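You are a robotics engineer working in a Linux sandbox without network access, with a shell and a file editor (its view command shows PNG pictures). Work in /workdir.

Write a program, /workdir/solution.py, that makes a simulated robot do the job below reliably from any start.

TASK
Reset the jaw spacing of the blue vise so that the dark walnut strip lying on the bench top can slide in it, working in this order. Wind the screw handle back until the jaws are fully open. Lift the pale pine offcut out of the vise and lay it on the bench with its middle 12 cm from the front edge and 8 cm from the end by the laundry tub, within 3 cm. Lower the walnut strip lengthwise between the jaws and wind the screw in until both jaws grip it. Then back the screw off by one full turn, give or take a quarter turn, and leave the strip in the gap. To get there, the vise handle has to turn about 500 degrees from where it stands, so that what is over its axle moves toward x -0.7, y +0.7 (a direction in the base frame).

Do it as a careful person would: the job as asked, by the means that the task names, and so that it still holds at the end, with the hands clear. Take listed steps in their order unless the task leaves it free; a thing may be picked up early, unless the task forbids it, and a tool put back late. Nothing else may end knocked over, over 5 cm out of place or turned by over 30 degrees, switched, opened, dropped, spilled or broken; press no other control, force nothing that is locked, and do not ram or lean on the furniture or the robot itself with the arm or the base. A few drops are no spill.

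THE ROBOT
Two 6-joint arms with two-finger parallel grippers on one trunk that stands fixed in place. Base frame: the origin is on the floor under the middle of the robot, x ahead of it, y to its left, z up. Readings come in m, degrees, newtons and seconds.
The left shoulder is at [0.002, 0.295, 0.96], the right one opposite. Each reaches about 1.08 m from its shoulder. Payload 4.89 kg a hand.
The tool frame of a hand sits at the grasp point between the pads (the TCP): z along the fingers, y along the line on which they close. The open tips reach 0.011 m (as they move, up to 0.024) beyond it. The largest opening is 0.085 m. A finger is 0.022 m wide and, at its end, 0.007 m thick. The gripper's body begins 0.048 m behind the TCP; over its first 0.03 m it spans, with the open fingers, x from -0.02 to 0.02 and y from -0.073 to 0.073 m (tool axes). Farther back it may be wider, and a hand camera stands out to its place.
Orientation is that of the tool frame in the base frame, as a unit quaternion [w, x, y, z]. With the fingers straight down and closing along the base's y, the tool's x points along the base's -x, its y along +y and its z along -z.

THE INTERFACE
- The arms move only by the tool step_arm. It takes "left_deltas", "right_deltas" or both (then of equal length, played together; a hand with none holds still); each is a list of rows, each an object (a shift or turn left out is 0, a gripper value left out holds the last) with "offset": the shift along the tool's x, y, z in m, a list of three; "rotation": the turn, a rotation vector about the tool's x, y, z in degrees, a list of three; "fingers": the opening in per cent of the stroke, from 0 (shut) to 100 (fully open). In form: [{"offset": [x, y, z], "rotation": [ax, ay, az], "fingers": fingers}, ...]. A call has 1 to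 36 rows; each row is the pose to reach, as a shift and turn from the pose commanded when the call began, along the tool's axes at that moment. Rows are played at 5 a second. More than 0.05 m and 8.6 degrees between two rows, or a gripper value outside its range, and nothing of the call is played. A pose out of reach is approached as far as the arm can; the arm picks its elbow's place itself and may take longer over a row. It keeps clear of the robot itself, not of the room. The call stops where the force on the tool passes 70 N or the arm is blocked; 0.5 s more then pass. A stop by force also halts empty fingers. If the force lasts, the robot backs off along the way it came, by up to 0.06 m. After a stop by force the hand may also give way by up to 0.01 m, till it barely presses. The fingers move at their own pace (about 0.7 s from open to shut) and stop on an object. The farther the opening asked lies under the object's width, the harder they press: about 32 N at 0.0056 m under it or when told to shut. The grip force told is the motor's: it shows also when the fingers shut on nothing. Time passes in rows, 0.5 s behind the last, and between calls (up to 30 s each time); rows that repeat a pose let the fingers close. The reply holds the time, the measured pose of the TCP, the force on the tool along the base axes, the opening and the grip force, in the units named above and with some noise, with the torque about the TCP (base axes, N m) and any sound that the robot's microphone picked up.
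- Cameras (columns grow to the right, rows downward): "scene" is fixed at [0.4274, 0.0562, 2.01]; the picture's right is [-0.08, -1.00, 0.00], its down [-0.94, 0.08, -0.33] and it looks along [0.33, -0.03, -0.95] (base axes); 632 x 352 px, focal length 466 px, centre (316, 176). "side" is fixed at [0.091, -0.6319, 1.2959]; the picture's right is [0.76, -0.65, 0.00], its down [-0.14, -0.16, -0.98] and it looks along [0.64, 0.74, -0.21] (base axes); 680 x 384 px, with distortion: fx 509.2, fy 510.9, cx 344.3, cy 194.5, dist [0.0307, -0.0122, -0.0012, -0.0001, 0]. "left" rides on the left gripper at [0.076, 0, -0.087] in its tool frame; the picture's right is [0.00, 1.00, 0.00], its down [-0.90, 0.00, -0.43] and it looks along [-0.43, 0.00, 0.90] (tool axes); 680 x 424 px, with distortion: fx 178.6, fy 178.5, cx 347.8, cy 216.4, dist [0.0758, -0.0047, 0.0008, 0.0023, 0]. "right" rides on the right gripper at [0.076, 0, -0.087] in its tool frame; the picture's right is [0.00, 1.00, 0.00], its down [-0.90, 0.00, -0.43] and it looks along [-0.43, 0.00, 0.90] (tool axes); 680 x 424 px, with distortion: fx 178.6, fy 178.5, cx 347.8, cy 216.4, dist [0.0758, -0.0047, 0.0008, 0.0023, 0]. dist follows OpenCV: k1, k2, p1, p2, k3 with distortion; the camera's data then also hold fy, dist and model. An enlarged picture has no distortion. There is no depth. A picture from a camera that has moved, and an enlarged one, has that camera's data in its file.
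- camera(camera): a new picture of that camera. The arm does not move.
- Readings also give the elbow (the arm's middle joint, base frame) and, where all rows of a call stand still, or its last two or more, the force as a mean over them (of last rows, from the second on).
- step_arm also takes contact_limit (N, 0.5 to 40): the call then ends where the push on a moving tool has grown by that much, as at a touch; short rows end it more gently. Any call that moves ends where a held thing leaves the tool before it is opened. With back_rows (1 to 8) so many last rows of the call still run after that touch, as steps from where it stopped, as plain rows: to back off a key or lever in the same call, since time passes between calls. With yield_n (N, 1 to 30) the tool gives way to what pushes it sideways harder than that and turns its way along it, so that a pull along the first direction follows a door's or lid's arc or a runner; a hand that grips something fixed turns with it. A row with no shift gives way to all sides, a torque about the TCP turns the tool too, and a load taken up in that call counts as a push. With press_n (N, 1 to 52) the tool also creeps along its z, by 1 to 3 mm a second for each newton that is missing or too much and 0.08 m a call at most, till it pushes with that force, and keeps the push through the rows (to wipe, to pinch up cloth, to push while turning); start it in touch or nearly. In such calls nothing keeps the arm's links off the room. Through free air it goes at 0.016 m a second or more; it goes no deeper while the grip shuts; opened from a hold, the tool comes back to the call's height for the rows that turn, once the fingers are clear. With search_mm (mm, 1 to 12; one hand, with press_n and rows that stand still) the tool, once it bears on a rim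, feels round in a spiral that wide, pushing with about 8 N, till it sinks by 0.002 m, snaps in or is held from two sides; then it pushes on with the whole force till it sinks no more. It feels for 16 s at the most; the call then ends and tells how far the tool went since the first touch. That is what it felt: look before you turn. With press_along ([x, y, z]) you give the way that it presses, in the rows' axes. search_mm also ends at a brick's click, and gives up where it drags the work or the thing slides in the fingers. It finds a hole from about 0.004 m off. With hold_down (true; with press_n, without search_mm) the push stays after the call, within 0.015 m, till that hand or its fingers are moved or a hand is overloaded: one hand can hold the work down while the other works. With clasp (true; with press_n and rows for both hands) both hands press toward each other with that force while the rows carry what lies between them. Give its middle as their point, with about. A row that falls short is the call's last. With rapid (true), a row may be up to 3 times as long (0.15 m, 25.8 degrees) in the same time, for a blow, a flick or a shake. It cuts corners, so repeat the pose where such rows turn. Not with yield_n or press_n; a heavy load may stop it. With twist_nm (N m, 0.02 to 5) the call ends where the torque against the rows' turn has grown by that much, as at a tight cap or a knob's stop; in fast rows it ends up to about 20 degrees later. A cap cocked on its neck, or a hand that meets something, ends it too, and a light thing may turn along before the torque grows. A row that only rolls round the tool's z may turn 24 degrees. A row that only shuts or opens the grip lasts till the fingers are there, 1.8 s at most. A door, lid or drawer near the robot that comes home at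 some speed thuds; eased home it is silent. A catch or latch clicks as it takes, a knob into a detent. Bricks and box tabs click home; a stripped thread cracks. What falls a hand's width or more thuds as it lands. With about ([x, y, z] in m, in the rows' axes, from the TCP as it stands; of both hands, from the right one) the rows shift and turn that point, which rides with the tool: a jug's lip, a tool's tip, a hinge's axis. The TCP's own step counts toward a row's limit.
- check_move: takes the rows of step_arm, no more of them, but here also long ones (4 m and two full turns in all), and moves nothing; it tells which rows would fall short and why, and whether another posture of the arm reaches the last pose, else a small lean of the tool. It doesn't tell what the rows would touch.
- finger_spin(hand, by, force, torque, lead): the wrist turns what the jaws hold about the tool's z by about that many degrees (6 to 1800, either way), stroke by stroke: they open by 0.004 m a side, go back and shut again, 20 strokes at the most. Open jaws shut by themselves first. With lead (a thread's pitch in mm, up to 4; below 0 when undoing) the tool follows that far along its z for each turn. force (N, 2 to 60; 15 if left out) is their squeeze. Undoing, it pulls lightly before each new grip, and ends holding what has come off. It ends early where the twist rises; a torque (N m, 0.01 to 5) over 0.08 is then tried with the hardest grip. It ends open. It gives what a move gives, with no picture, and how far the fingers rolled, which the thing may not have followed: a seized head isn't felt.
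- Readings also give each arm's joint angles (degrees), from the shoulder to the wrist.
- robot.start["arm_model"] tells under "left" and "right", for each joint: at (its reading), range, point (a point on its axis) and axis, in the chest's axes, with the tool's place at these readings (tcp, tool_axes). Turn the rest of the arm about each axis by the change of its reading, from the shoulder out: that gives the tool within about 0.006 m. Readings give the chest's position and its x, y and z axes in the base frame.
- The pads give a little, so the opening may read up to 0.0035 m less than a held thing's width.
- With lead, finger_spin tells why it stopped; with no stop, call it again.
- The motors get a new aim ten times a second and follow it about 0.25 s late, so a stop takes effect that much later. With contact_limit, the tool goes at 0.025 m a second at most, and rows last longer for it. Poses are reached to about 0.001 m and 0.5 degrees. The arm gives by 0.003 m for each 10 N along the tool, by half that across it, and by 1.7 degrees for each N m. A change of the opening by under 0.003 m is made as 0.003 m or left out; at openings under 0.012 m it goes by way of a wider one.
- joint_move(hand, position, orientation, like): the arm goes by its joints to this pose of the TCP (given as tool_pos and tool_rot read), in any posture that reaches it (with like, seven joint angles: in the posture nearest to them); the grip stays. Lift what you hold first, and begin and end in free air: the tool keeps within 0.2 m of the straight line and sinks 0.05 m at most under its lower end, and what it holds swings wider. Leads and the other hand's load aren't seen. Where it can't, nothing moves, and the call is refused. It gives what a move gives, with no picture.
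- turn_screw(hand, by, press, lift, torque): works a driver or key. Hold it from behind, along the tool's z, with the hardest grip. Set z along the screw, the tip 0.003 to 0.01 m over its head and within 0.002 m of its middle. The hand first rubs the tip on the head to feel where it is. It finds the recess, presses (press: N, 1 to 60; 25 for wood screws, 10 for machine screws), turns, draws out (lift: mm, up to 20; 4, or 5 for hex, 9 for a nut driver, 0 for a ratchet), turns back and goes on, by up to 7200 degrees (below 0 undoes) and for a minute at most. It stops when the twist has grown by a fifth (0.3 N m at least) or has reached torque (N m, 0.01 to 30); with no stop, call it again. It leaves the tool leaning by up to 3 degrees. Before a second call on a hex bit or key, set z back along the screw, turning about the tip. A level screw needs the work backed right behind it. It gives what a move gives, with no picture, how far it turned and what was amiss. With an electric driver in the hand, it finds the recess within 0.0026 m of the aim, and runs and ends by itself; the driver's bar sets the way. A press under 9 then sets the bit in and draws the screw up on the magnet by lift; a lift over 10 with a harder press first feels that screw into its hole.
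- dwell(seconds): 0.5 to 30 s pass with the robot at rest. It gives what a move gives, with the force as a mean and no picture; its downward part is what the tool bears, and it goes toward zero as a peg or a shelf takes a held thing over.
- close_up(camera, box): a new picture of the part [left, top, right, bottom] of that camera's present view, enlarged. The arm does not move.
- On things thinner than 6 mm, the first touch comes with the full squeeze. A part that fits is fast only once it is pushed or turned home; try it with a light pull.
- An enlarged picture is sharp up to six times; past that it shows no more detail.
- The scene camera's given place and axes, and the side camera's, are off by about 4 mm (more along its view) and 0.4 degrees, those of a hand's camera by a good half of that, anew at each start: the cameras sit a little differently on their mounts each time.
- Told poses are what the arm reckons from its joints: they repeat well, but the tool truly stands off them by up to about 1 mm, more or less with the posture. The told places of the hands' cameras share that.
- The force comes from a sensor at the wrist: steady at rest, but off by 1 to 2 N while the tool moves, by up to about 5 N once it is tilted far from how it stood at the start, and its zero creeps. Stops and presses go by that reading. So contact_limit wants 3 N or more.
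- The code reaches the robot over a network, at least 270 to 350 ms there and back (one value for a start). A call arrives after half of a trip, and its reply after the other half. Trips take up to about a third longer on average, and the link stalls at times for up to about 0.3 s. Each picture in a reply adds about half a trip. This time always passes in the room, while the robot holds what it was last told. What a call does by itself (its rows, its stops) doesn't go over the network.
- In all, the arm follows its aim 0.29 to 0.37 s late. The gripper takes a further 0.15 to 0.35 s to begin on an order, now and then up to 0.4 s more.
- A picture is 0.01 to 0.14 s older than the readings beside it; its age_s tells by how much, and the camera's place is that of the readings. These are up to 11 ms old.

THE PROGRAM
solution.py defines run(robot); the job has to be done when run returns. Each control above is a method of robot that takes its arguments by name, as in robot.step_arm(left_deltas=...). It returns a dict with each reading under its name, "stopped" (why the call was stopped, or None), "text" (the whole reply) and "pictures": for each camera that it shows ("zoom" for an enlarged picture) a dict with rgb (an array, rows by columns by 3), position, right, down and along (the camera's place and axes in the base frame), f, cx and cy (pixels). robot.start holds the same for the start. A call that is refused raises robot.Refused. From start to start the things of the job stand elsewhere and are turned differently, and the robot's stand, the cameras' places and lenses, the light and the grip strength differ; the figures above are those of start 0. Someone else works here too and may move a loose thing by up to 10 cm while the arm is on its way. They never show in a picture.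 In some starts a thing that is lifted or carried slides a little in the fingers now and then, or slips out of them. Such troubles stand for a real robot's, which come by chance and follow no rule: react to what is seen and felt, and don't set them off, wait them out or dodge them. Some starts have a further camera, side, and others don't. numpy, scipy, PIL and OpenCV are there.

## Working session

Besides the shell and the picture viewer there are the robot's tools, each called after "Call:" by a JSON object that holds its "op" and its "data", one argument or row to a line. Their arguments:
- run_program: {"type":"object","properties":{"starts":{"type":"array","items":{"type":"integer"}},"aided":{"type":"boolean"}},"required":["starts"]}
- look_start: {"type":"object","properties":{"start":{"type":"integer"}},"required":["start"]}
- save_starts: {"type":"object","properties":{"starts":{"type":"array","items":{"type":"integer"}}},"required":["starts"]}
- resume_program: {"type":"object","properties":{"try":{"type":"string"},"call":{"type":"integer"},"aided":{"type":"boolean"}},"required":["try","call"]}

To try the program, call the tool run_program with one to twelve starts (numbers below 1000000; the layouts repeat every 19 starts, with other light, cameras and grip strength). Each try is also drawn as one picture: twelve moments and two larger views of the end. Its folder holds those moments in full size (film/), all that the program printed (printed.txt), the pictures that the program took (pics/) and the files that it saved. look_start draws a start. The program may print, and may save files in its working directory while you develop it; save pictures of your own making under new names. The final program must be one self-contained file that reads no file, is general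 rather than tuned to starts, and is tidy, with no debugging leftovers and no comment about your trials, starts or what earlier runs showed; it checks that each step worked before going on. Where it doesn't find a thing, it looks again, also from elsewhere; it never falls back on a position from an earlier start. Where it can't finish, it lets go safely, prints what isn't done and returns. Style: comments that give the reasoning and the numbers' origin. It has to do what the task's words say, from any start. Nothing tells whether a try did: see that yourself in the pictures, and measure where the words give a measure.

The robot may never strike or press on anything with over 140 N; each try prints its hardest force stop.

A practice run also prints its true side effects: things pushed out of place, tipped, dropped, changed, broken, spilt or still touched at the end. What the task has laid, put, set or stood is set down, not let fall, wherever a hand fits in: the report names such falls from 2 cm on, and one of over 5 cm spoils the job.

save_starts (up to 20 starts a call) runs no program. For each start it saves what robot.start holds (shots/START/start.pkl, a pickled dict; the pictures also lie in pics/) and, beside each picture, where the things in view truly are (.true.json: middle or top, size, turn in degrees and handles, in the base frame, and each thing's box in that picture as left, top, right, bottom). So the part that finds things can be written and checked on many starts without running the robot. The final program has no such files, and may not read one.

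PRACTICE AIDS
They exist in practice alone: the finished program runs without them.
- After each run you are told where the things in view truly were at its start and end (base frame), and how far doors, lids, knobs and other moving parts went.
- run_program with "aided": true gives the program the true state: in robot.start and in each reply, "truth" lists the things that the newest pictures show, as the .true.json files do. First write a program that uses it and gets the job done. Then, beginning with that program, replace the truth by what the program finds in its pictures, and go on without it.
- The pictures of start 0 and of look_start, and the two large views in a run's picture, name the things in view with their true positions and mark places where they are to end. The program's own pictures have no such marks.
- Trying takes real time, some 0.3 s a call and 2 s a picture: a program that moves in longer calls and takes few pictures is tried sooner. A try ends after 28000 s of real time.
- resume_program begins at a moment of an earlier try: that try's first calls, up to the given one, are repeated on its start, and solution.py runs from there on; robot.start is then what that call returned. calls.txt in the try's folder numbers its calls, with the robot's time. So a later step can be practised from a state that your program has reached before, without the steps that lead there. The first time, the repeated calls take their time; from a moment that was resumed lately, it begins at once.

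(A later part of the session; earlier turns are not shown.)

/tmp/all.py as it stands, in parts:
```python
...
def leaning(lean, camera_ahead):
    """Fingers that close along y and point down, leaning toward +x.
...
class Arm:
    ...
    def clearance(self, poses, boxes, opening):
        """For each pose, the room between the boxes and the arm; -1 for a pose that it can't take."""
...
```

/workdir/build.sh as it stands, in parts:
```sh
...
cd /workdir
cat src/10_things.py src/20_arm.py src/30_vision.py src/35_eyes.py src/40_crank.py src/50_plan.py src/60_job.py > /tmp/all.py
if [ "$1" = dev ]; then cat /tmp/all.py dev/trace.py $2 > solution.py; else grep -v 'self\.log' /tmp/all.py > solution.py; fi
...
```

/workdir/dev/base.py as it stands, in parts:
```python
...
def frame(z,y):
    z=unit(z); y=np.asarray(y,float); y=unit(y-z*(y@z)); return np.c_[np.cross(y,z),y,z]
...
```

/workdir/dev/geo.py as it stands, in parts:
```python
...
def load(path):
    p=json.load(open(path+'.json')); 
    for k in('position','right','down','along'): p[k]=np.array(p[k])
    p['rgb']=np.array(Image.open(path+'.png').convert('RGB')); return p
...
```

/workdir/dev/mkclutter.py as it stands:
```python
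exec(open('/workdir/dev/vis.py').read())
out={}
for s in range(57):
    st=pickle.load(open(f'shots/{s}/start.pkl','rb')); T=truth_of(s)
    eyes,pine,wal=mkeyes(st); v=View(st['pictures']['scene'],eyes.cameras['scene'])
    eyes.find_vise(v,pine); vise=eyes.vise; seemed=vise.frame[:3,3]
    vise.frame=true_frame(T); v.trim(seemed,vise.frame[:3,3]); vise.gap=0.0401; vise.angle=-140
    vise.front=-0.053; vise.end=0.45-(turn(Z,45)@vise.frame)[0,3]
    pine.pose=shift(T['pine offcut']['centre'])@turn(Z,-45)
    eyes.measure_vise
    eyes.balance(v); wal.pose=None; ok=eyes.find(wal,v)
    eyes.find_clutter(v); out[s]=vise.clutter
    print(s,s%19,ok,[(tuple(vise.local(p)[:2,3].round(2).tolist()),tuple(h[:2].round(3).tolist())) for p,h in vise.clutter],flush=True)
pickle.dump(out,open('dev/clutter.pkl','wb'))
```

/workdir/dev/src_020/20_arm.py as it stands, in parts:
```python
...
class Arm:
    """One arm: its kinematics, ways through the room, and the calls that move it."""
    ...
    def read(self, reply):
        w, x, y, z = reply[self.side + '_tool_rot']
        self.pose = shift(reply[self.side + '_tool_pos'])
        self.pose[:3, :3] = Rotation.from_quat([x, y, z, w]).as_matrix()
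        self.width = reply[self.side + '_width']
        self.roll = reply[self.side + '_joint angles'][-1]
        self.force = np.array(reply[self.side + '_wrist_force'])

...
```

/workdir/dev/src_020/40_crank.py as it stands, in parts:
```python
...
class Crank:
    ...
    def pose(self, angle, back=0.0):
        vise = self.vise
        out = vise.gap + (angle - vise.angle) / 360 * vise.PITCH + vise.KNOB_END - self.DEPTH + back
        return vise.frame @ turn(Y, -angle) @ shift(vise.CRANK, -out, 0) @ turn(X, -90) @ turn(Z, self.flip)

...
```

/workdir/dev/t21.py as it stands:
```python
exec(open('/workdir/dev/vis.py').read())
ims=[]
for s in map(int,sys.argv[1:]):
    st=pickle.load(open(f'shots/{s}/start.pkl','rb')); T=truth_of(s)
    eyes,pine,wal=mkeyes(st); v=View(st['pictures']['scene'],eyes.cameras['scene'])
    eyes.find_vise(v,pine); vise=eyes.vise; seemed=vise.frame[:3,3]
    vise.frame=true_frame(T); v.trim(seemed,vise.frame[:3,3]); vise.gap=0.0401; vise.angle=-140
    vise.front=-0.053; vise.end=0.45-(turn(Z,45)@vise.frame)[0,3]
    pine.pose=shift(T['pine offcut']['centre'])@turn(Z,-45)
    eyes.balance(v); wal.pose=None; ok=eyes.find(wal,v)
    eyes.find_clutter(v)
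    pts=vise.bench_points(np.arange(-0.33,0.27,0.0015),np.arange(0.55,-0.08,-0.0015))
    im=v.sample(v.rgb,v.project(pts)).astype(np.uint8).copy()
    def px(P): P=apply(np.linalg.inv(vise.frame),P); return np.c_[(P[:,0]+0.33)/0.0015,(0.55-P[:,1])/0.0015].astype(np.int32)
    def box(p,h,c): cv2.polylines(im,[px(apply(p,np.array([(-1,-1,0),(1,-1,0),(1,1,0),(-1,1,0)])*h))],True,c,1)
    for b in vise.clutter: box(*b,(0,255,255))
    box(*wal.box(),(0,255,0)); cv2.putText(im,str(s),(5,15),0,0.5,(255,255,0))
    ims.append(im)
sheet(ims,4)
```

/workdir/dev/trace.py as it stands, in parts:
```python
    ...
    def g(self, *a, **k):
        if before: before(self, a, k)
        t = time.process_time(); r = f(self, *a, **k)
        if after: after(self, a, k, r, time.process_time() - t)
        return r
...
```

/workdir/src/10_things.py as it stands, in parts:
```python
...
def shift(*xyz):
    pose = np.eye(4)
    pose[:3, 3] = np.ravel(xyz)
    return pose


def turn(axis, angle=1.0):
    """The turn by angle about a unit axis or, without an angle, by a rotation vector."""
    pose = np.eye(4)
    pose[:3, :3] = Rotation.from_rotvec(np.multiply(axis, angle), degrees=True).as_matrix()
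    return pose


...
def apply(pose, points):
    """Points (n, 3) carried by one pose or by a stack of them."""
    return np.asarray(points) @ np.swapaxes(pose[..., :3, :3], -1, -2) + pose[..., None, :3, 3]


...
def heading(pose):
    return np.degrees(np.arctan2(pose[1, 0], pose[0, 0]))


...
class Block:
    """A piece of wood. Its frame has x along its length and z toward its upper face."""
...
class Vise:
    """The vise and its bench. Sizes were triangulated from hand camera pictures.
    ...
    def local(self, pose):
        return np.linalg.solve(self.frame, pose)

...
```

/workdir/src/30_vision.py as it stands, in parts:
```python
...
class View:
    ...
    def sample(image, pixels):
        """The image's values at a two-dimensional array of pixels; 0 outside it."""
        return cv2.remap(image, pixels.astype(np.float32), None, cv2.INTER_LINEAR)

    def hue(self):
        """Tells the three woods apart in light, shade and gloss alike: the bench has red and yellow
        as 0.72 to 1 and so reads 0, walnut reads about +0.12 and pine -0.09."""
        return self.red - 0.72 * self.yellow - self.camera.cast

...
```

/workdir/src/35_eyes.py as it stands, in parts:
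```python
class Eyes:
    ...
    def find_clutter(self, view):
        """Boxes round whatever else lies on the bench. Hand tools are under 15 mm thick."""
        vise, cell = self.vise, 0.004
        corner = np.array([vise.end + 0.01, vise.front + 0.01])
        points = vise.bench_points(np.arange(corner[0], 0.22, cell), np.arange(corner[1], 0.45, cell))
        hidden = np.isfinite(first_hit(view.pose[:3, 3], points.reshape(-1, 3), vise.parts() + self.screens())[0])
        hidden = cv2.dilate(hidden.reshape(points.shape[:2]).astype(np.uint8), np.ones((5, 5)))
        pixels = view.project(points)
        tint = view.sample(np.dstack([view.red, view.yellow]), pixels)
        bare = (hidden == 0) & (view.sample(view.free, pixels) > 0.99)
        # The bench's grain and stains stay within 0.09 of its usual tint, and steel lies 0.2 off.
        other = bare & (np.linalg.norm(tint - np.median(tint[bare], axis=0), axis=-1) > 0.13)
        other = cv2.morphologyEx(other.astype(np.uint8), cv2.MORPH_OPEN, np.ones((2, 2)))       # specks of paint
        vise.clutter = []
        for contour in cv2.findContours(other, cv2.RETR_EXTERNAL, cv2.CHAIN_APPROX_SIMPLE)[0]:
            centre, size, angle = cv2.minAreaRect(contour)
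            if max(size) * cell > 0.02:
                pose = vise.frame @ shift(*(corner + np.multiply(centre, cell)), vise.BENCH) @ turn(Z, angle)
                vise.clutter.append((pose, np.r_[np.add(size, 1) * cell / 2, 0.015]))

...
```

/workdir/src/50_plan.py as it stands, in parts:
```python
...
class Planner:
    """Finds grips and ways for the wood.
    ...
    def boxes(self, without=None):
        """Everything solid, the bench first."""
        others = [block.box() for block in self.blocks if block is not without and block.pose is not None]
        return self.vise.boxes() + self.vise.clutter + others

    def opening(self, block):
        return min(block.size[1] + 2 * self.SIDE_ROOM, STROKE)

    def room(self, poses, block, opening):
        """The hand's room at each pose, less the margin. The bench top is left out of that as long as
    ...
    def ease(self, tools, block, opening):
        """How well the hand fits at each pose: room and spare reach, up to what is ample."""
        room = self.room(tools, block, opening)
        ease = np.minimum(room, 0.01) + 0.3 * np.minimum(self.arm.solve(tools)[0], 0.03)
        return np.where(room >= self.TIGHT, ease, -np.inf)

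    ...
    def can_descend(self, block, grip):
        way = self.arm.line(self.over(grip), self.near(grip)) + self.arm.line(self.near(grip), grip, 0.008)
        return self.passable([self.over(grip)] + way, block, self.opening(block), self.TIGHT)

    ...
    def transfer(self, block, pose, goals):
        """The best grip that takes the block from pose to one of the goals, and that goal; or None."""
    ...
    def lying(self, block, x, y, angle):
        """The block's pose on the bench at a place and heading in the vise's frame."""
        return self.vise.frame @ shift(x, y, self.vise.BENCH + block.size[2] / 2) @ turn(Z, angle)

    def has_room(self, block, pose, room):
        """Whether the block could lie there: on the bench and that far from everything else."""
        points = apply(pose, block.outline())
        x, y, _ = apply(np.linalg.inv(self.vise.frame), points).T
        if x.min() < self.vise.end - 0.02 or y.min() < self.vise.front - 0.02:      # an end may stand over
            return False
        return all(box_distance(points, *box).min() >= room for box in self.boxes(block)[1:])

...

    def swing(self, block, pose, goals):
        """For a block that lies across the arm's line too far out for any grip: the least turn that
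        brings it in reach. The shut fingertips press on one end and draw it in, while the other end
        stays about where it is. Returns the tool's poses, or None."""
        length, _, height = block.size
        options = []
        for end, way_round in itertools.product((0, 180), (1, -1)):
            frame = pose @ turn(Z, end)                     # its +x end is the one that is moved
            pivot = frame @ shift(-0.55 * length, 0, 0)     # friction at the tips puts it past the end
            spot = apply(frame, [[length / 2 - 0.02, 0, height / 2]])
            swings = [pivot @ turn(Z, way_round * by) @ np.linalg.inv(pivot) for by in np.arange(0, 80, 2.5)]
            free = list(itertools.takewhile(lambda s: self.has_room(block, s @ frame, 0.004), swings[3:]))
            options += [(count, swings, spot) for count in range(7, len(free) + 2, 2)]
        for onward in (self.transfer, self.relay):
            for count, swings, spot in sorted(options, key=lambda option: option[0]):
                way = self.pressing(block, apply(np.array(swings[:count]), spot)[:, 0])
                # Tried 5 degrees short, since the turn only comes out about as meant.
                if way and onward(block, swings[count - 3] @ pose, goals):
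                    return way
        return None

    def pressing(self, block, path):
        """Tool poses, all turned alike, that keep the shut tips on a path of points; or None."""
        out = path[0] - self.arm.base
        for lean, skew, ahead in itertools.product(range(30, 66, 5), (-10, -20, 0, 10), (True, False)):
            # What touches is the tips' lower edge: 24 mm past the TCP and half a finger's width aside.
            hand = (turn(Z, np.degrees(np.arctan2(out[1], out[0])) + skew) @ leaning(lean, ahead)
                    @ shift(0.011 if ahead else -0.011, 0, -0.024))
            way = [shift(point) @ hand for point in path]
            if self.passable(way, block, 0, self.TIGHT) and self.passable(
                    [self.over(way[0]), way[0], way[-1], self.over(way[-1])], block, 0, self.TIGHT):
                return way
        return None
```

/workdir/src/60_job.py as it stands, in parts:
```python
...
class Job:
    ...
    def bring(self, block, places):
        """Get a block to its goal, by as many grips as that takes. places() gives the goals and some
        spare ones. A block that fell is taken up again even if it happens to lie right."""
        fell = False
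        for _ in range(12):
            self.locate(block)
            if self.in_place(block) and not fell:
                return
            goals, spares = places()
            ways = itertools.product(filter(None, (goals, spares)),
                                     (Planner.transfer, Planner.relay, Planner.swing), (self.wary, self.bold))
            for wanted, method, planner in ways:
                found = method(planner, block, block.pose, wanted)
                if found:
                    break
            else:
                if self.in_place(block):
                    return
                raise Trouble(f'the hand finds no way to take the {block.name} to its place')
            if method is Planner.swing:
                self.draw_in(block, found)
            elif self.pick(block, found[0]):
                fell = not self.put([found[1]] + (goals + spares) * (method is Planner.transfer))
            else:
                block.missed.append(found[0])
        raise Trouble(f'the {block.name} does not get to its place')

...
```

View /workdir/dev/a.png

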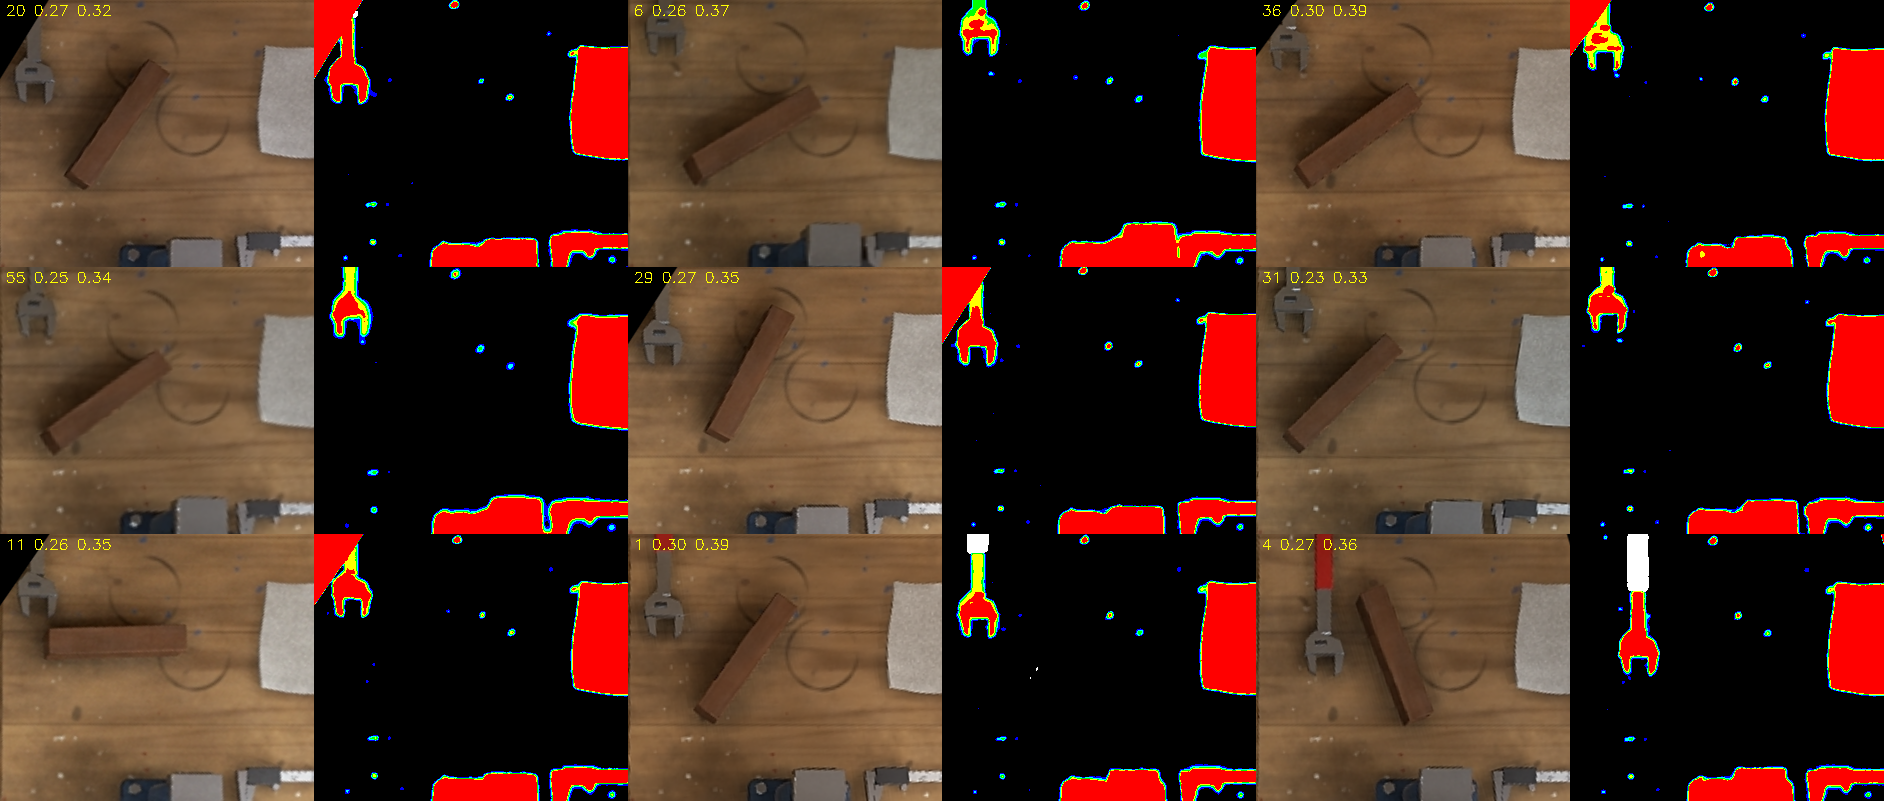

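```bash
cd /workdir; python - <<'EOF'
def sub(path, a, b):
    s = open(path).read(); assert s.count(a) == 1, (path, a, s.count(a)); open(path, 'w').write(s.replace(a, b))
sub('src/35_eyes.py', '''        tint = view.sample(np.dstack([view.red, view.yellow]), pixels)
        bare = (hidden == 0) & (view.sample(view.free, pixels) > 0.99)
        # The bench's grain and stains stay within 0.09 of its usual tint, and steel lies 0.2 off.
        other = bare & (np.linalg.norm(tint - np.median(tint[bare], axis=0), axis=-1) > 0.13)
''', '''        tint, hue = view.sample(view.red + view.yellow, pixels), view.sample(view.hue(), pixels)
        bare = (hidden == 0) & (view.sample(view.free, pixels) > 0.99)
        # Steel and paper have under 0.6 of the bench's tint, its stains and shadows over 0.8.
        other = bare & ((tint < 0.7 * np.median(tint[bare])) | (np.abs(hue) > 0.25))
''')
s = open('src/50_plan.py').read()
a = s.index('    def swing('); b = s.index('    def pressing(')
s = s[:a] + '''    def drag(self, block, pose, goals):
        """For a block that lies across the arm's line too far out for any grip: the least move that
        brings it in reach. The shut fingertips press on one end, pull it lengthwise past whatever lies
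        beside it, and swing it in. Returns the tool's poses, or None."""
        length, _, height = block.size
        spot = [[length / 2 - 0.02, 0, height / 2]]
        pivot = 0.55 * length * X       # it swings about its far end; the tips' friction puts that a little out
        options = []
        for end, way_round, pulls in itertools.product((0, 180), (1, -1), (1, 4, 7, 10)):
            path = [pose @ turn(Z, end) @ shift(0.008 * k * X) for k in range(pulls)]
            path += [path[-1] @ shift(-pivot) @ turn(Z, way_round * by) @ shift(pivot) for by in np.arange(2.5, 80, 2.5)]
            free = list(itertools.takewhile(lambda place: self.has_room(block, place, 0.004), path[3:]))
            options += [path[:count] for count in range(pulls + 6, len(free) + 2, 2)]
        for onward in (self.transfer, self.relay):
            for path in sorted(options, key=len):
                way = self.pressing(block, apply(np.array(path), spot)[:, 0])
                # Tried two steps short, since the move only comes out about as meant.
                if way and onward(block, path[-3], goals):
                    return way
        return None

''' + s[b:]
open('src/50_plan.py', 'w').write(s)
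s = open('src/60_job.py').read().replace('Planner.swing', 'Planner.drag'); open('src/60_job.py', 'w').write(s)
EOF
sed -i 's/vise.end=0.45-(turn(Z,45)@vise.frame)\[0,3\]/vise.end=-0.25/' dev/mkclutter.py dev/t21.py
python dev/mkclutter.py | sort -k2,2n -k1,1n | cut -c1-220 | awk 'NR%3==1 || length($0)>125'
cat > dev/plantest2.py <<'EOF'
import pickle,json,time,sys
exec(''.join(open('/workdir/src/'+f).read() for f in('10_things.py','20_arm.py','40_crank.py','50_plan.py')))
class R: pass
CL=pickle.load(open('/workdir/dev/clutter.pkl','rb'))
def desc(pl,g,pose):
    z=g[:3,2]; sp,roll,_,_=pl.arm.solve(g[None])
    return 'dir %.0f lean %.0f roll %.0f spare %.3f x %.3f'%(np.degrees(np.arctan2(z[1],z[0])),np.degrees(np.arccos(-z[2])),roll[0],sp[0],np.linalg.solve(pose,g)[0,3])
def world(i):
    r=R(); r.start=pickle.load(open(f'/workdir/shots/{i}/start.pkl','rb'))
    T={x['name']:x for x in json.load(open(f'/workdir/shots/{i}/pics/000_scene.true.json'))['things']}
    arm=Arm(r,'left'); piv=np.array(T['vise handle']['pivot'])
    vise=Vise(shift(piv)@turn(Z,-45)@shift(0,0.1053,0)); vise.gap=0.0484; vise.front=-0.053; vise.end=-0.25; vise.clutter=CL[i]
    pine=Block('pine','pine',(0.22,0.038,0.06)); w=Block('walnut','walnut',(0.2,0.038,0.038))
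    w.pose=shift(T['walnut offcut']['centre'])@turn(Z,T['walnut offcut']['yaw'])
    pls=[Planner(arm,vise,[pine,w],m) for m in(0.003,0)]
    pine.pose=pls[0].lying(pine,vise.end+0.08,vise.front+0.12,120)
    G=[vise.frame@shift(dx,-vise.gap/2,vise.FLOOR+w.size[2]/2) for dx in(0,-0.004,-0.008,-0.012)]
    return arm,vise,pine,w,pls,G
def solve(pls,w,G):
    for name in('transfer','relay','drag'):
        for p in pls:
            a=getattr(p,name)(w,w.pose,G)
            if a: return name,p,a
    return None,None,None
if __name__=='__main__':
  N=int(sys.argv[1])
  for i in map(int,sys.argv[2:]):
    rng=np.random.default_rng(i)
    arm,vise,pine,w,pls,G=world(i); w0=w.pose; pl=pls[0]
    for k in range(N):
        t=time.time()
        while k:
            a=rng.uniform(0,6.28); d=rng.uniform(0.05,0.1); w.pose=shift(d*np.cos(a),d*np.sin(a),0)@w0
            if pl.has_room(w,w.pose,0.002): break
        L=vise.local(w.pose); s='%2d %d  x %.3f y %.3f h %.0f R %.3f'%(i,k,L[0,3],L[1,3],heading(L)%180,np.linalg.norm((w.pose[:3,3]-arm.base)[:2]))
        name,p,a=solve(pls,w,G)
        if not a: s+=' | NONE'
        elif name=='drag': s+=' | drag m%.3f '%p.margin+desc(pl,a[0],w.pose)+' steps %d'%len(a)
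        else: s+=' | %s m%.3f '%(name,p.margin)+desc(pl,a[0],w.pose)+' to %s'%np.round(vise.local(a[1])[:2,3],3)
        print(s,'%.1fs'%(time.time()-t),flush=True)
EOF
timeout 400 python dev/plantest2.py 1 $(seq 0 18) 23 42
```

```text
0 0 True [((-0.19, 0.42), (0.032, 0.03)), ((0.18, 0.35), (0.088, 0.042)), ((0.16, 0.14), (0.057, 0.025))]
1 1 True [((-0.19, 0.4), (0.05, 0.03)), ((0.18, 0.35), (0.086, 0.04)), ((0.16, 0.12), (0.032, 0.054))]
2 2 True [((-0.12, 0.37), (0.078, 0.03)), ((0.18, 0.35), (0.086, 0.04)), ((0.16, 0.14), (0.057, 0.023))]
3 3 True [((-0.19, 0.44), (0.012, 0.028)), ((0.18, 0.35), (0.09, 0.04)), ((0.16, 0.14), (0.022, 0.058))]
4 4 True [((-0.14, 0.37), (0.078, 0.03)), ((0.18, 0.35), (0.084, 0.04)), ((0.16, 0.14), (0.059, 0.03))]
5 5 True [((-0.19, 0.4), (0.05, 0.032)), ((0.18, 0.34), (0.086, 0.04)), ((0.16, 0.13), (0.057, 0.032))]
6 6 True [((-0.19, 0.44), (0.014, 0.028)), ((0.18, 0.35), (0.086, 0.04)), ((0.16, 0.13), (0.024, 0.054))]
7 7 True [((-0.19, 0.41), (0.044, 0.03)), ((0.18, 0.35), (0.086, 0.038)), ((0.16, 0.14), (0.058, 0.031))]
8 8 True [((-0.19, 0.43), (0.026, 0.03)), ((0.18, 0.35), (0.082, 0.04)), ((0.16, 0.14), (0.06, 0.031))]
9 9 True [((-0.19, 0.42), (0.026, 0.028)), ((0.18, 0.35), (0.086, 0.042)), ((0.16, 0.14), (0.057, 0.028))]
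10 10 True [((-0.2, 0.4), (0.048, 0.03)), ((0.18, 0.33), (0.07, 0.04)), ((0.16, 0.13), (0.032, 0.056))]
11 11 True [((-0.19, 0.42), (0.032, 0.036)), ((0.18, 0.35), (0.086, 0.04)), ((0.16, 0.12), (0.032, 0.056))]
12 12 True [((-0.19, 0.43), (0.022, 0.028)), ((0.18, 0.34), (0.074, 0.04)), ((0.16, 0.12), (0.032, 0.056))]
13 13 True [((-0.19, 0.4), (0.05, 0.03)), ((0.18, 0.35), (0.086, 0.038)), ((0.16, 0.13), (0.058, 0.031))]
14 14 True [((-0.19, 0.42), (0.026, 0.03)), ((0.18, 0.35), (0.088, 0.038)), ((0.17, 0.14), (0.018, 0.052))]
15 15 True [((-0.19, 0.42), (0.028, 0.028)), ((0.18, 0.35), (0.086, 0.04)), ((0.17, 0.14), (0.022, 0.052))]
16 16 True [((-0.15, 0.37), (0.076, 0.028)), ((0.18, 0.35), (0.086, 0.04)), ((0.16, 0.14), (0.054, 0.029))]
17 17 True [((-0.19, 0.42), (0.026, 0.028)), ((0.18, 0.34), (0.086, 0.04)), ((0.17, 0.13), (0.055, 0.03))]
18 18 True [((-0.19, 0.4), (0.05, 0.03)), ((0.18, 0.31), (0.048, 0.04)), ((0.16, 0.14), (0.058, 0.029))]
 0 0  x -0.089 y 0.313 h 104 R 1.024 | drag m0.003 dir -27 lean 30 roll 162 spare 0.018 x 0.080 steps 9 0.4s
 1 0  x -0.082 y 0.306 h 55 R 1.026 | transfer m0.003 dir 10 lean 20 roll 18 spare 0.031 x -0.086 to [ 0.    -0.024] 0.1s
 2 0  x -0.047 y 0.226 h 0 R 1.017 | transfer m0.003 dir -45 lean 20 roll 141 spare 0.035 x 0.086 to [ 0.    -0.024] 0.1s
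 3 0  x -0.094 y 0.311 h 19 R 1.019 | transfer m0.003 dir -26 lean 20 roll -23 spare 0.036 x -0.072 to [-0.012 -0.024] 0.1s
 4 0  x -0.051 y 0.310 h 112 R 1.055 | NONE 12.4s
 5 0  x -0.117 y 0.306 h 96 R 0.996 | drag m0.003 dir -18 lean 50 roll 166 spare 0.048 x -0.076 steps 7 0.3s
 6 0  x -0.076 y 0.286 h 31 R 1.021 | transfer m0.003 dir -14 lean 20 roll -8 spare 0.038 x 0.072 to [-0.012 -0.024] 0.1s
 7 0  x -0.056 y 0.238 h 2 R 1.015 | transfer m0.003 dir -43 lean 20 roll 142 spare 0.039 x -0.086 to [ 0.    -0.024] 0.1s
 8 0  x -0.134 y 0.310 h 176 R 0.985 | transfer m0.003 dir -49 lean 20 roll 129 spare 0.038 x -0.072 to [-0.012 -0.024] 0.1s
 9 0  x -0.058 y 0.288 h 158 R 1.037 | transfer m0.003 dir -67 lean 65 roll 120 spare 0.030 x -0.080 to [-0.012 -0.024] 0.1s
10 0  x -0.075 y 0.330 h 63 R 1.045 | transfer m0.003 dir 18 lean 25 roll 25 spare 0.013 x -0.080 to [-0.008 -0.024] 0.1s
11 0  x -0.088 y 0.332 h 2 R 1.035 | transfer m0.003 dir -43 lean 30 roll -43 spare 0.038 x 0.080 to [-0.008 -0.024] 0.1s
12 0  x -0.130 y 0.302 h 45 R 0.983 | transfer m0.003 dir 0 lean 20 roll 5 spare 0.071 x -0.072 to [-0.012 -0.024] 0.1s
13 0  x -0.056 y 0.265 h 160 R 1.028 | transfer m0.003 dir -65 lean 45 roll -63 spare 0.034 x -0.086 to [-0.004 -0.024] 0.1s
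14 0  x -0.092 y 0.257 h 8 R 1.036 | transfer m0.003 dir -37 lean 30 roll 150 spare 0.056 x -0.080 to [-0.008 -0.024] 0.1s
15 0  x -0.078 y 0.277 h 136 R 1.015 | drag m0.003 dir -20 lean 30 roll 162 spare 0.023 x 0.081 steps 7 0.3s
16 0  x -0.073 y 0.226 h 0 R 0.995 | transfer m0.003 dir -45 lean 20 roll 140 spare 0.045 x 0.072 to [-0.012 -0.024] 0.1s
17 0  x -0.102 y 0.291 h 36 R 1.001 | transfer m0.003 dir -9 lean 20 roll -4 spare 0.057 x 0.072 to [-0.012 -0.024] 0.1s
18 0  x -0.065 y 0.227 h 176 R 1.002 | transfer m0.003 dir -49 lean 20 roll -44 spare 0.032 x 0.072 to [-0.012 -0.024] 0.1s
23 0  x -0.051 y 0.310 h 112 R 1.055 | NONE 13.2s
42 0  x -0.051 y 0.310 h 112 R 1.055 | NONE 13.3s
```

```bash
cd /workdir; cat > dev/t23.py <<'EOF'
import sys; sys.path.insert(0,'/workdir/dev')
from plantest2 import *
arm,vise,pine,block,pls,G=world(4); self=pls[1]; pose=block.pose
length, _, height = block.size
spot = [[length / 2 - 0.02, 0, height / 2]]
pivot = 0.55 * length * X
for end, way_round, pulls in itertools.product((0, 180), (1, -1), (1, 4, 7, 10)):
    path = [pose @ turn(Z, end) @ shift(0.008 * k * X) for k in range(pulls)]
    path += [path[-1] @ shift(-pivot) @ turn(Z, way_round * by) @ shift(pivot) for by in np.arange(2.5, 80, 2.5)]
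    free = list(itertools.takewhile(lambda place: self.has_room(block, place, 0.004), path[3:]))
    print(end,way_round,pulls,len(free),vise.local(path[0]@shift(spot[0]))[:2,3].round(3))
    for count in range(pulls + 6, len(free) + 2, 4):
        p=path[:count]; way=self.pressing(block, apply(np.array(p), spot)[:, 0]); L=vise.local(p[-3])
        print('    ',count,L[:2,3].round(3),round(heading(L)%180),way and desc(self,way[0],pose),self.transfer(block,p[-3],G) is not None)
EOF
python dev/t23.py
```

```text
0 1 1 29 [-0.021  0.236]
     7 [-0.034  0.319] 122 None False
     11 [-0.019  0.331] 132 None False
     15 [-0.005  0.345] 142 None False
     19 [0.005 0.361] 152 None False
     23 [0.012 0.378] 162 None False
     27 [0.017 0.397] 172 None False
0 1 4 32 [-0.021  0.236]
     10 [-0.025  0.297] 122 None False
     14 [-0.01   0.308] 132 None False
     18 [0.004 0.322] 142 None False
     22 [0.014 0.339] 152 None False
     26 [0.021 0.356] 162 None False
     30 [0.026 0.375] 172 None False
0 1 7 25 [-0.021  0.236]
     13 [-0.016  0.275] 122 None False
     17 [-0.001  0.286] 132 None False
     21 [0.013 0.3  ] 142 None False
     25 [0.023 0.316] 152 None False
0 1 10 6 [-0.021  0.236]
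0 -1 1 4 [-0.021  0.236]
0 -1 4 11 [-0.021  0.236]
     10 [-0.06   0.283] 102 None False
0 -1 7 18 [-0.021  0.236]
     13 [-0.051  0.26 ] 102 None False
     17 [-0.07   0.258] 92 None False
0 -1 10 6 [-0.021  0.236]
180 1 1 0 [-0.081  0.385]
180 1 4 0 [-0.081  0.385]
180 1 7 0 [-0.081  0.385]
180 1 10 0 [-0.081  0.385]
180 -1 1 21 [-0.081  0.385]
     7 [-0.033  0.316] 102 None False
     11 [-0.014  0.318] 92 None False
     15 [0.006 0.317] 82 None False
     19 [0.024 0.313] 72 None False
180 -1 4 0 [-0.081  0.385]
180 -1 7 0 [-0.081  0.385]
180 -1 10 0 [-0.081  0.385]
```

```bash
cd /workdir; cat > dev/t24.py <<'EOF'
import sys; sys.path.insert(0,'/workdir/dev')
from plantest2 import *
np.set_printoptions(precision=3,suppress=True,linewidth=200)
arm,vise,pine,block,pls,G=world(4); self=pls[1]; pose=block.pose
for x in (0.08,0.05,0.0):
  p=apply(pose,[[x,0,0.019]])[0]; out=p-arm.base; print('spot',x,vise.local(shift(p))[:3,3],np.linalg.norm(out[:2]))
  for lean, skew, ahead in itertools.product(range(30, 66, 10), (-30,-10, 10), (True, False)):
    hand = (turn(Z, np.degrees(np.arctan2(out[1], out[0])) + skew) @ leaning(lean, ahead) @ shift(0.011 if ahead else -0.011, 0, -0.024))
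    t=shift(p)@hand; sp,roll,fits,_=arm.solve(t[None])
    print(lean,skew,ahead,sp,roll,fits,np.array([arm.clearance([t],[b],0)[0] for b in self.boxes(block)])[[0,3,4,5,6,-4,-1]])
EOF
python dev/t24.py
```

```text
spot 0.08 [-0.021  0.236 -0.032] 1.045347276711589
30 -30 True [-0.04] [142.096] [ True] [-1. -1. -1. -1. -1. -1. -1.]
30 -30 False [-0.04] [-37.904] [ True] [-1. -1. -1. -1. -1. -1. -1.]
30 -10 True [-0.026] [162.8] [ True] [-1. -1. -1. -1. -1. -1. -1.]
30 -10 False [-0.026] [-17.2] [ True] [-1. -1. -1. -1. -1. -1. -1.]
30 10 True [-0.027] [-177.41] [False] [-1. -1. -1. -1. -1. -1. -1.]
30 10 False [-0.027] [2.59] [ True] [-1. -1. -1. -1. -1. -1. -1.]
40 -30 True [-0.007] [143.87] [ True] [-1. -1. -1. -1. -1. -1. -1.]
40 -30 False [-0.007] [-36.13] [ True] [-1. -1. -1. -1. -1. -1. -1.]
40 -10 True [0.01] [163.994] [ True] [0.04  0.076 0.013 0.082 0.112 0.085 0.066]
40 -10 False [0.01] [-16.006] [ True] [0.04  0.076 0.013 0.082 0.112 0.085 0.045]
40 10 True [0.009] [-177.606] [False] [-1. -1. -1. -1. -1. -1. -1.]
40 10 False [0.009] [2.394] [ True] [0.04  0.056 0.006 0.075 0.105 0.09  0.043]
50 -30 True [0.018] [147.114] [ True] [0.04  0.074 0.035 0.1   0.13  0.064 0.047]
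50 -30 False [0.018] [-32.886] [ True] [0.038 0.074 0.035 0.1   0.13  0.044 0.047]
50 -10 True [0.038] [165.9] [ True] [0.04  0.065 0.009 0.078 0.108 0.074 0.027]
50 -10 False [0.038] [-14.1] [ True] [0.038 0.065 0.009 0.078 0.108 0.074 0.027]
50 10 True [0.036] [-177.909] [False] [-1. -1. -1. -1. -1. -1. -1.]
50 10 False [0.036] [2.091] [ True] [ 0.038  0.042 -0.003  0.067  0.097  0.084  0.025]
60 -30 True [0.033] [152.202] [ True] [0.039 0.067 0.042 0.104 0.133 0.049 0.027]
60 -30 False [0.033] [-27.798] [ True] [0.013 0.067 0.042 0.104 0.133 0.03  0.027]
60 -10 True [0.055] [168.543] [ True] [ 0.038  0.053  0.011  0.077  0.106  0.063 -0.003]
60 -10 False [0.055] [-11.457] [ True] [ 0.013  0.053  0.011  0.077  0.106  0.063 -0.003]
60 10 True [0.053] [-178.317] [False] [-1. -1. -1. -1. -1. -1. -1.]
60 10 False [0.053] [1.683] [ True] [ 0.013  0.034 -0.009  0.061  0.091  0.077 -0.003]
spot 0.05 [-0.032  0.264 -0.032] 1.0482466732979456
30 -30 True [-0.043] [142.132] [ True] [-1. -1. -1. -1. -1. -1. -1.]
30 -30 False [-0.043] [-37.868] [ True] [-1. -1. -1. -1. -1. -1. -1.]
30 -10 True [-0.029] [162.827] [ True] [-1. -1. -1. -1. -1. -1. -1.]
30 -10 False [-0.029] [-17.173] [ True] [-1. -1. -1. -1. -1. -1. -1.]
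30 10 True [-0.029] [-177.391] [False] [-1. -1. -1. -1. -1. -1. -1.]
30 10 False [-0.029] [2.609] [ True] [-1. -1. -1. -1. -1. -1. -1.]
40 -30 True [-0.01] [143.911] [ True] [-1. -1. -1. -1. -1. -1. -1.]
40 -30 False [-0.01] [-36.089] [ True] [-1. -1. -1. -1. -1. -1. -1.]
40 -10 True [0.007] [164.022] [ True] [0.04  0.089 0.039 0.109 0.139 0.077 0.067]
40 -10 False [0.007] [-15.978] [ True] [0.04  0.089 0.039 0.109 0.139 0.077 0.051]
40 10 True [0.006] [-177.589] [False] [-1. -1. -1. -1. -1. -1. -1.]
40 10 False [0.006] [2.411] [ True] [-1. -1. -1. -1. -1. -1. -1.]
50 -30 True [0.015] [147.16] [ True] [0.04  0.092 0.063 0.128 0.157 0.053 0.06 ]
50 -30 False [0.015] [-32.84] [ True] [0.038 0.092 0.063 0.128 0.157 0.03  0.06 ]
50 -10 True [0.035] [165.927] [ True] [0.04  0.079 0.037 0.106 0.136 0.068 0.028]
50 -10 False [0.035] [-14.073] [ True] [0.038 0.079 0.037 0.106 0.136 0.063 0.028]
50 10 True [0.033] [-177.894] [False] [-1. -1. -1. -1. -1. -1. -1.]
50 10 False [0.033] [2.106] [ True] [0.038 0.059 0.025 0.095 0.124 0.073 0.023]
60 -30 True [0.03] [152.248] [ True] [0.039 0.086 0.068 0.131 0.16  0.035 0.046]
60 -30 False [0.03] [-27.752] [ True] [0.013 0.086 0.068 0.131 0.16  0.01  0.046]
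60 -10 True [0.052] [168.567] [ True] [0.039 0.068 0.038 0.104 0.134 0.057 0.001]
60 -10 False [0.052] [-11.433] [ True] [0.013 0.068 0.038 0.104 0.134 0.054 0.001]
60 10 True [0.05] [-178.305] [False] [-1. -1. -1. -1. -1. -1. -1.]
60 10 False [0.05] [1.695] [ True] [ 0.013  0.052  0.018  0.088  0.118  0.064 -0.007]
spot 0.0 [-0.051  0.31  -0.032] 1.0549587764457908
30 -30 True [-0.049] [142.214] [ True] [-1. -1. -1. -1. -1. -1. -1.]
30 -30 False [-0.049] [-37.786] [ True] [-1. -1. -1. -1. -1. -1. -1.]
30 -10 True [-0.035] [162.889] [ True] [-1. -1. -1. -1. -1. -1. -1.]
30 -10 False [-0.035] [-17.111] [ True] [-1. -1. -1. -1. -1. -1. -1.]
30 10 True [-0.036] [-177.347] [False] [-1. -1. -1. -1. -1. -1. -1.]
30 10 False [-0.036] [2.653] [ True] [-1. -1. -1. -1. -1. -1. -1.]
40 -30 True [-0.017] [144.006] [ True] [-1. -1. -1. -1. -1. -1. -1.]
40 -30 False [-0.017] [-35.994] [ True] [-1. -1. -1. -1. -1. -1. -1.]
40 -10 True [0.001] [164.086] [ True] [-1. -1. -1. -1. -1. -1. -1.]
40 -10 False [0.001] [-15.914] [ True] [-1. -1. -1. -1. -1. -1. -1.]
40 10 True [-0.001] [-177.549] [False] [-1. -1. -1. -1. -1. -1. -1.]
40 10 False [-0.001] [2.451] [ True] [-1. -1. -1. -1. -1. -1. -1.]
50 -30 True [0.008] [147.263] [ True] [0.04  0.128 0.109 0.174 0.203 0.048 0.088]
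50 -30 False [0.008] [-32.737] [ True] [0.038 0.128 0.109 0.174 0.203 0.026 0.088]
50 -10 True [0.028] [165.989] [ True] [0.04  0.111 0.084 0.152 0.182 0.051 0.042]
50 -10 False [0.028] [-14.011] [ True] [0.038 0.111 0.084 0.152 0.182 0.034 0.042]
50 10 True [0.026] [-177.86] [False] [-1. -1. -1. -1. -1. -1. -1.]
50 10 False [0.026] [2.14] [ True] [0.038 0.094 0.071 0.14  0.16  0.057 0.021]
60 -30 True [0.023] [152.353] [ True] [0.039 0.125 0.113 0.177 0.206 0.028 0.081]
60 -30 False [0.023] [-27.647] [ True] [0.013 0.125 0.113 0.177 0.206 0.005 0.081]
60 -10 True [0.045] [168.621] [ True] [0.039 0.102 0.084 0.151 0.18  0.034 0.022]
60 -10 False [0.045] [-11.379] [ True] [0.013 0.102 0.084 0.151 0.18  0.018 0.022]
60 10 True [0.043] [-178.278] [False] [-1. -1. -1. -1. -1. -1. -1.]
60 10 False [0.043] [1.722] [ True] [ 0.013  0.089  0.065  0.134  0.155  0.049 -0.015]
```

```bash
cd /workdir; python - <<'EOF'
s = open('src/50_plan.py').read()
a = s.index('    def drag('); b = s.index('    def pressing(')
s = s[:a] + '''    def trail(self, block, pose, spot, step):
        """The poses through which a block goes while a spot on it is drawn along by equal steps, as far
        as it has room. The far end only follows lengthwise, so the block turns like a trailer."""
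        path = [pose]
        while len(path) < 28:
            along, aside, _ = step @ path[-1][:3, :3]
            # The tips' friction against the turn makes the trailer act a tenth longer.
            swing = np.degrees(aside / (1.1 * (spot[0] + block.size[0] / 2)))
            path.append(path[-1] @ shift(spot + (along, aside, 0)) @ turn(Z, swing) @ shift(-spot))
            if len(path) > 3 and not self.has_room(block, path[-1], 0.004):
                break
        return path[:-2]

    def drag(self, block, pose, goals):
        """For a block that lies across the arm's line too far out for any grip: the shortest drag by
        the shut fingertips, pressed on one end, that brings it in reach. Returns the tool's poses, or None."""
        length, _, height = block.size
        options = []
        for inset, end, bearing in itertools.product((0.02, 0.045), (0, 180), range(-105, 106, 15)):
            spot, frame = np.array([length / 2 - inset, 0, height / 2]), pose @ turn(Z, end)
            path = self.trail(block, frame, spot, 0.008 * (frame @ turn(Z, bearing))[:3, 0])
            options += [(path[:count], spot) for count in range(len(path), 6, -2)]
        options.sort(key=lambda option: len(option[0]) - 200 * option[1][0])
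        for onward, stride in ((self.transfer, 1), (self.relay, 5)):
            for path, spot in options[::stride]:
                way = self.pressing(block, apply(np.array(path), [spot])[:, 0])
                # Tried two steps short, since the drag only comes out about as meant.
                if way and onward(block, path[-3], goals):
                    return way
        return None

''' + s[b:]
s = s.replace("(-10, -20, 0, 10), (True, False)", "(-10, -20, 0, -30, 10), (True, False)")
open('src/50_plan.py', 'w').write(s)
EOF
timeout 500 python dev/plantest2.py 1 0 4 5 15 23 42; timeout 400 python dev/plantest2.py 10 4
```

```text
 0 0  x -0.089 y 0.313 h 104 R 1.024 | drag m0.003 dir -27 lean 30 roll 162 spare 0.018 x 0.080 steps 9 1.2s
 4 0  x -0.051 y 0.310 h 112 R 1.055 | NONE 30.6s
 5 0  x -0.117 y 0.306 h 96 R 0.996 | drag m0.003 dir -26 lean 30 roll 162 spare 0.056 x 0.081 steps 7 0.3s
15 0  x -0.078 y 0.277 h 136 R 1.015 | drag m0.003 dir -20 lean 30 roll 162 spare 0.023 x 0.081 steps 7 0.4s
23 0  x -0.051 y 0.310 h 112 R 1.055 | NONE 30.7s
42 0  x -0.051 y 0.310 h 112 R 1.055 | NONE 31.2s
 4 0  x -0.051 y 0.310 h 112 R 1.055 | NONE 31.3s
 4 1  x 0.018 y 0.342 h 112 R 1.130 | NONE 36.7s
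 4 2  x -0.007 y 0.342 h 112 R 1.109 | NONE 36.9s
 4 3  x 0.002 y 0.284 h 112 R 1.088 | NONE 31.6s
 4 4  x 0.026 y 0.309 h 112 R 1.121 | NONE 44.2s
 4 5  x 0.022 y 0.323 h 112 R 1.124 | NONE 47.0s
 4 6  x 0.002 y 0.354 h 112 R 1.123 | NONE 46.6s
 4 7  x 0.029 y 0.364 h 112 R 1.151 | NONE 46.6s
 4 8  x -0.037 y 0.256 h 112 R 1.040 | NONE 40.6s
```

```bash
cd /workdir; cat > dev/t25.py <<'EOF'
import sys; sys.path.insert(0,'/workdir/dev')
from plantest2 import *
arm,vise,pine,block,pls,G=world(4); self=pls[1]; vise.clutter=[]
holds,_=self.holds(block)
xs=np.arange(-0.16,0.041,0.02)
for y in (0.34,0.30,0.26):
  print('y',y,' x:',' '.join('%5.2f'%x for x in xs))
  for h in range(60,151,10):
    row=''
    for x in xs:
        p=self.lying(block,x,y,h); block.pose=p
        if not self.has_room(block,p,0.002): c='#'
        elif self.transfer(block,p,G): c='T'
        elif any(self.can_descend(block,p@holds[j]) for j in np.flatnonzero(self.ease(p@holds,block,self.opening(block))>-1)[:20]): c='g'
        else: c='.'
        row+='%6s'%c
    print('   h %3d  '%h+row)
EOF
python dev/t25.py
```

```text
y 0.34  x: -0.16 -0.14 -0.12 -0.10 -0.08 -0.06 -0.04 -0.02 -0.00  0.02  0.04
   h  60       T     T     T     T     T     T     T     T     .     .     .
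   h  70       T     T     T     T     T     T     T     .     .     .     .
   h  80       T     T     T     T     T     .     .     .     .     .     .
   h  90       T     T     T     .     .     .     .     .     .     .     .
   h 100       T     .     .     .     .     .     .     .     .     .     .
   h 110       .     .     .     .     .     .     .     .     .     .     .
   h 120       .     .     .     .     .     .     .     .     .     .     .
   h 130       .     .     .     .     .     .     .     .     .     .     .
   h 140       .     .     .     .     .     .     .     .     .     .     .
   h 150       T     T     .     .     .     .     .     .     .     .     .
y 0.3  x: -0.16 -0.14 -0.12 -0.10 -0.08 -0.06 -0.04 -0.02 -0.00  0.02  0.04
   h  60       T     T     T     T     T     T     T     T     .     .     .
   h  70       T     T     T     T     T     T     T     .     .     .     .
   h  80       T     T     T     T     T     .     .     .     .     .     .
   h  90       T     T     T     T     .     .     .     .     .     .     .
   h 100       T     T     .     .     .     .     .     .     .     .     .
   h 110       .     .     .     .     .     .     .     .     .     .     .
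   h 120       .     .     .     .     .     .     .     .     .     .     .
   h 130       .     .     .     .     .     .     .     .     .     .     .
   h 140       .     .     .     .     .     .     .     .     .     .     .
   h 150       T     T     T     T     .     .     .     .     .     .     .
y 0.26  x: -0.16 -0.14 -0.12 -0.10 -0.08 -0.06 -0.04 -0.02 -0.00  0.02  0.04
   h  60       T     T     T     T     T     g     g     .     .     .     .
   h  70       T     T     T     T     g     g     .     .     .     .     .
   h  80       T     T     T     g     g     .     .     .     .     .     .
   h  90       g     T     T     g     .     .     .     .     .     .     .
   h 100       g     T     .     .     .     .     .     .     .     .     .
   h 110       .     .     .     .     .     .     .     .     .     .     .
   h 120       .     .     .     .     .     .     .     .     .     .     .
   h 130       .     .     .     .     .     .     .     .     .     .     .
   h 140       T     T     .     .     .     .     .     .     .     .     .
   h 150       T     T     T     T     T     T     .     .     .     .     .
```

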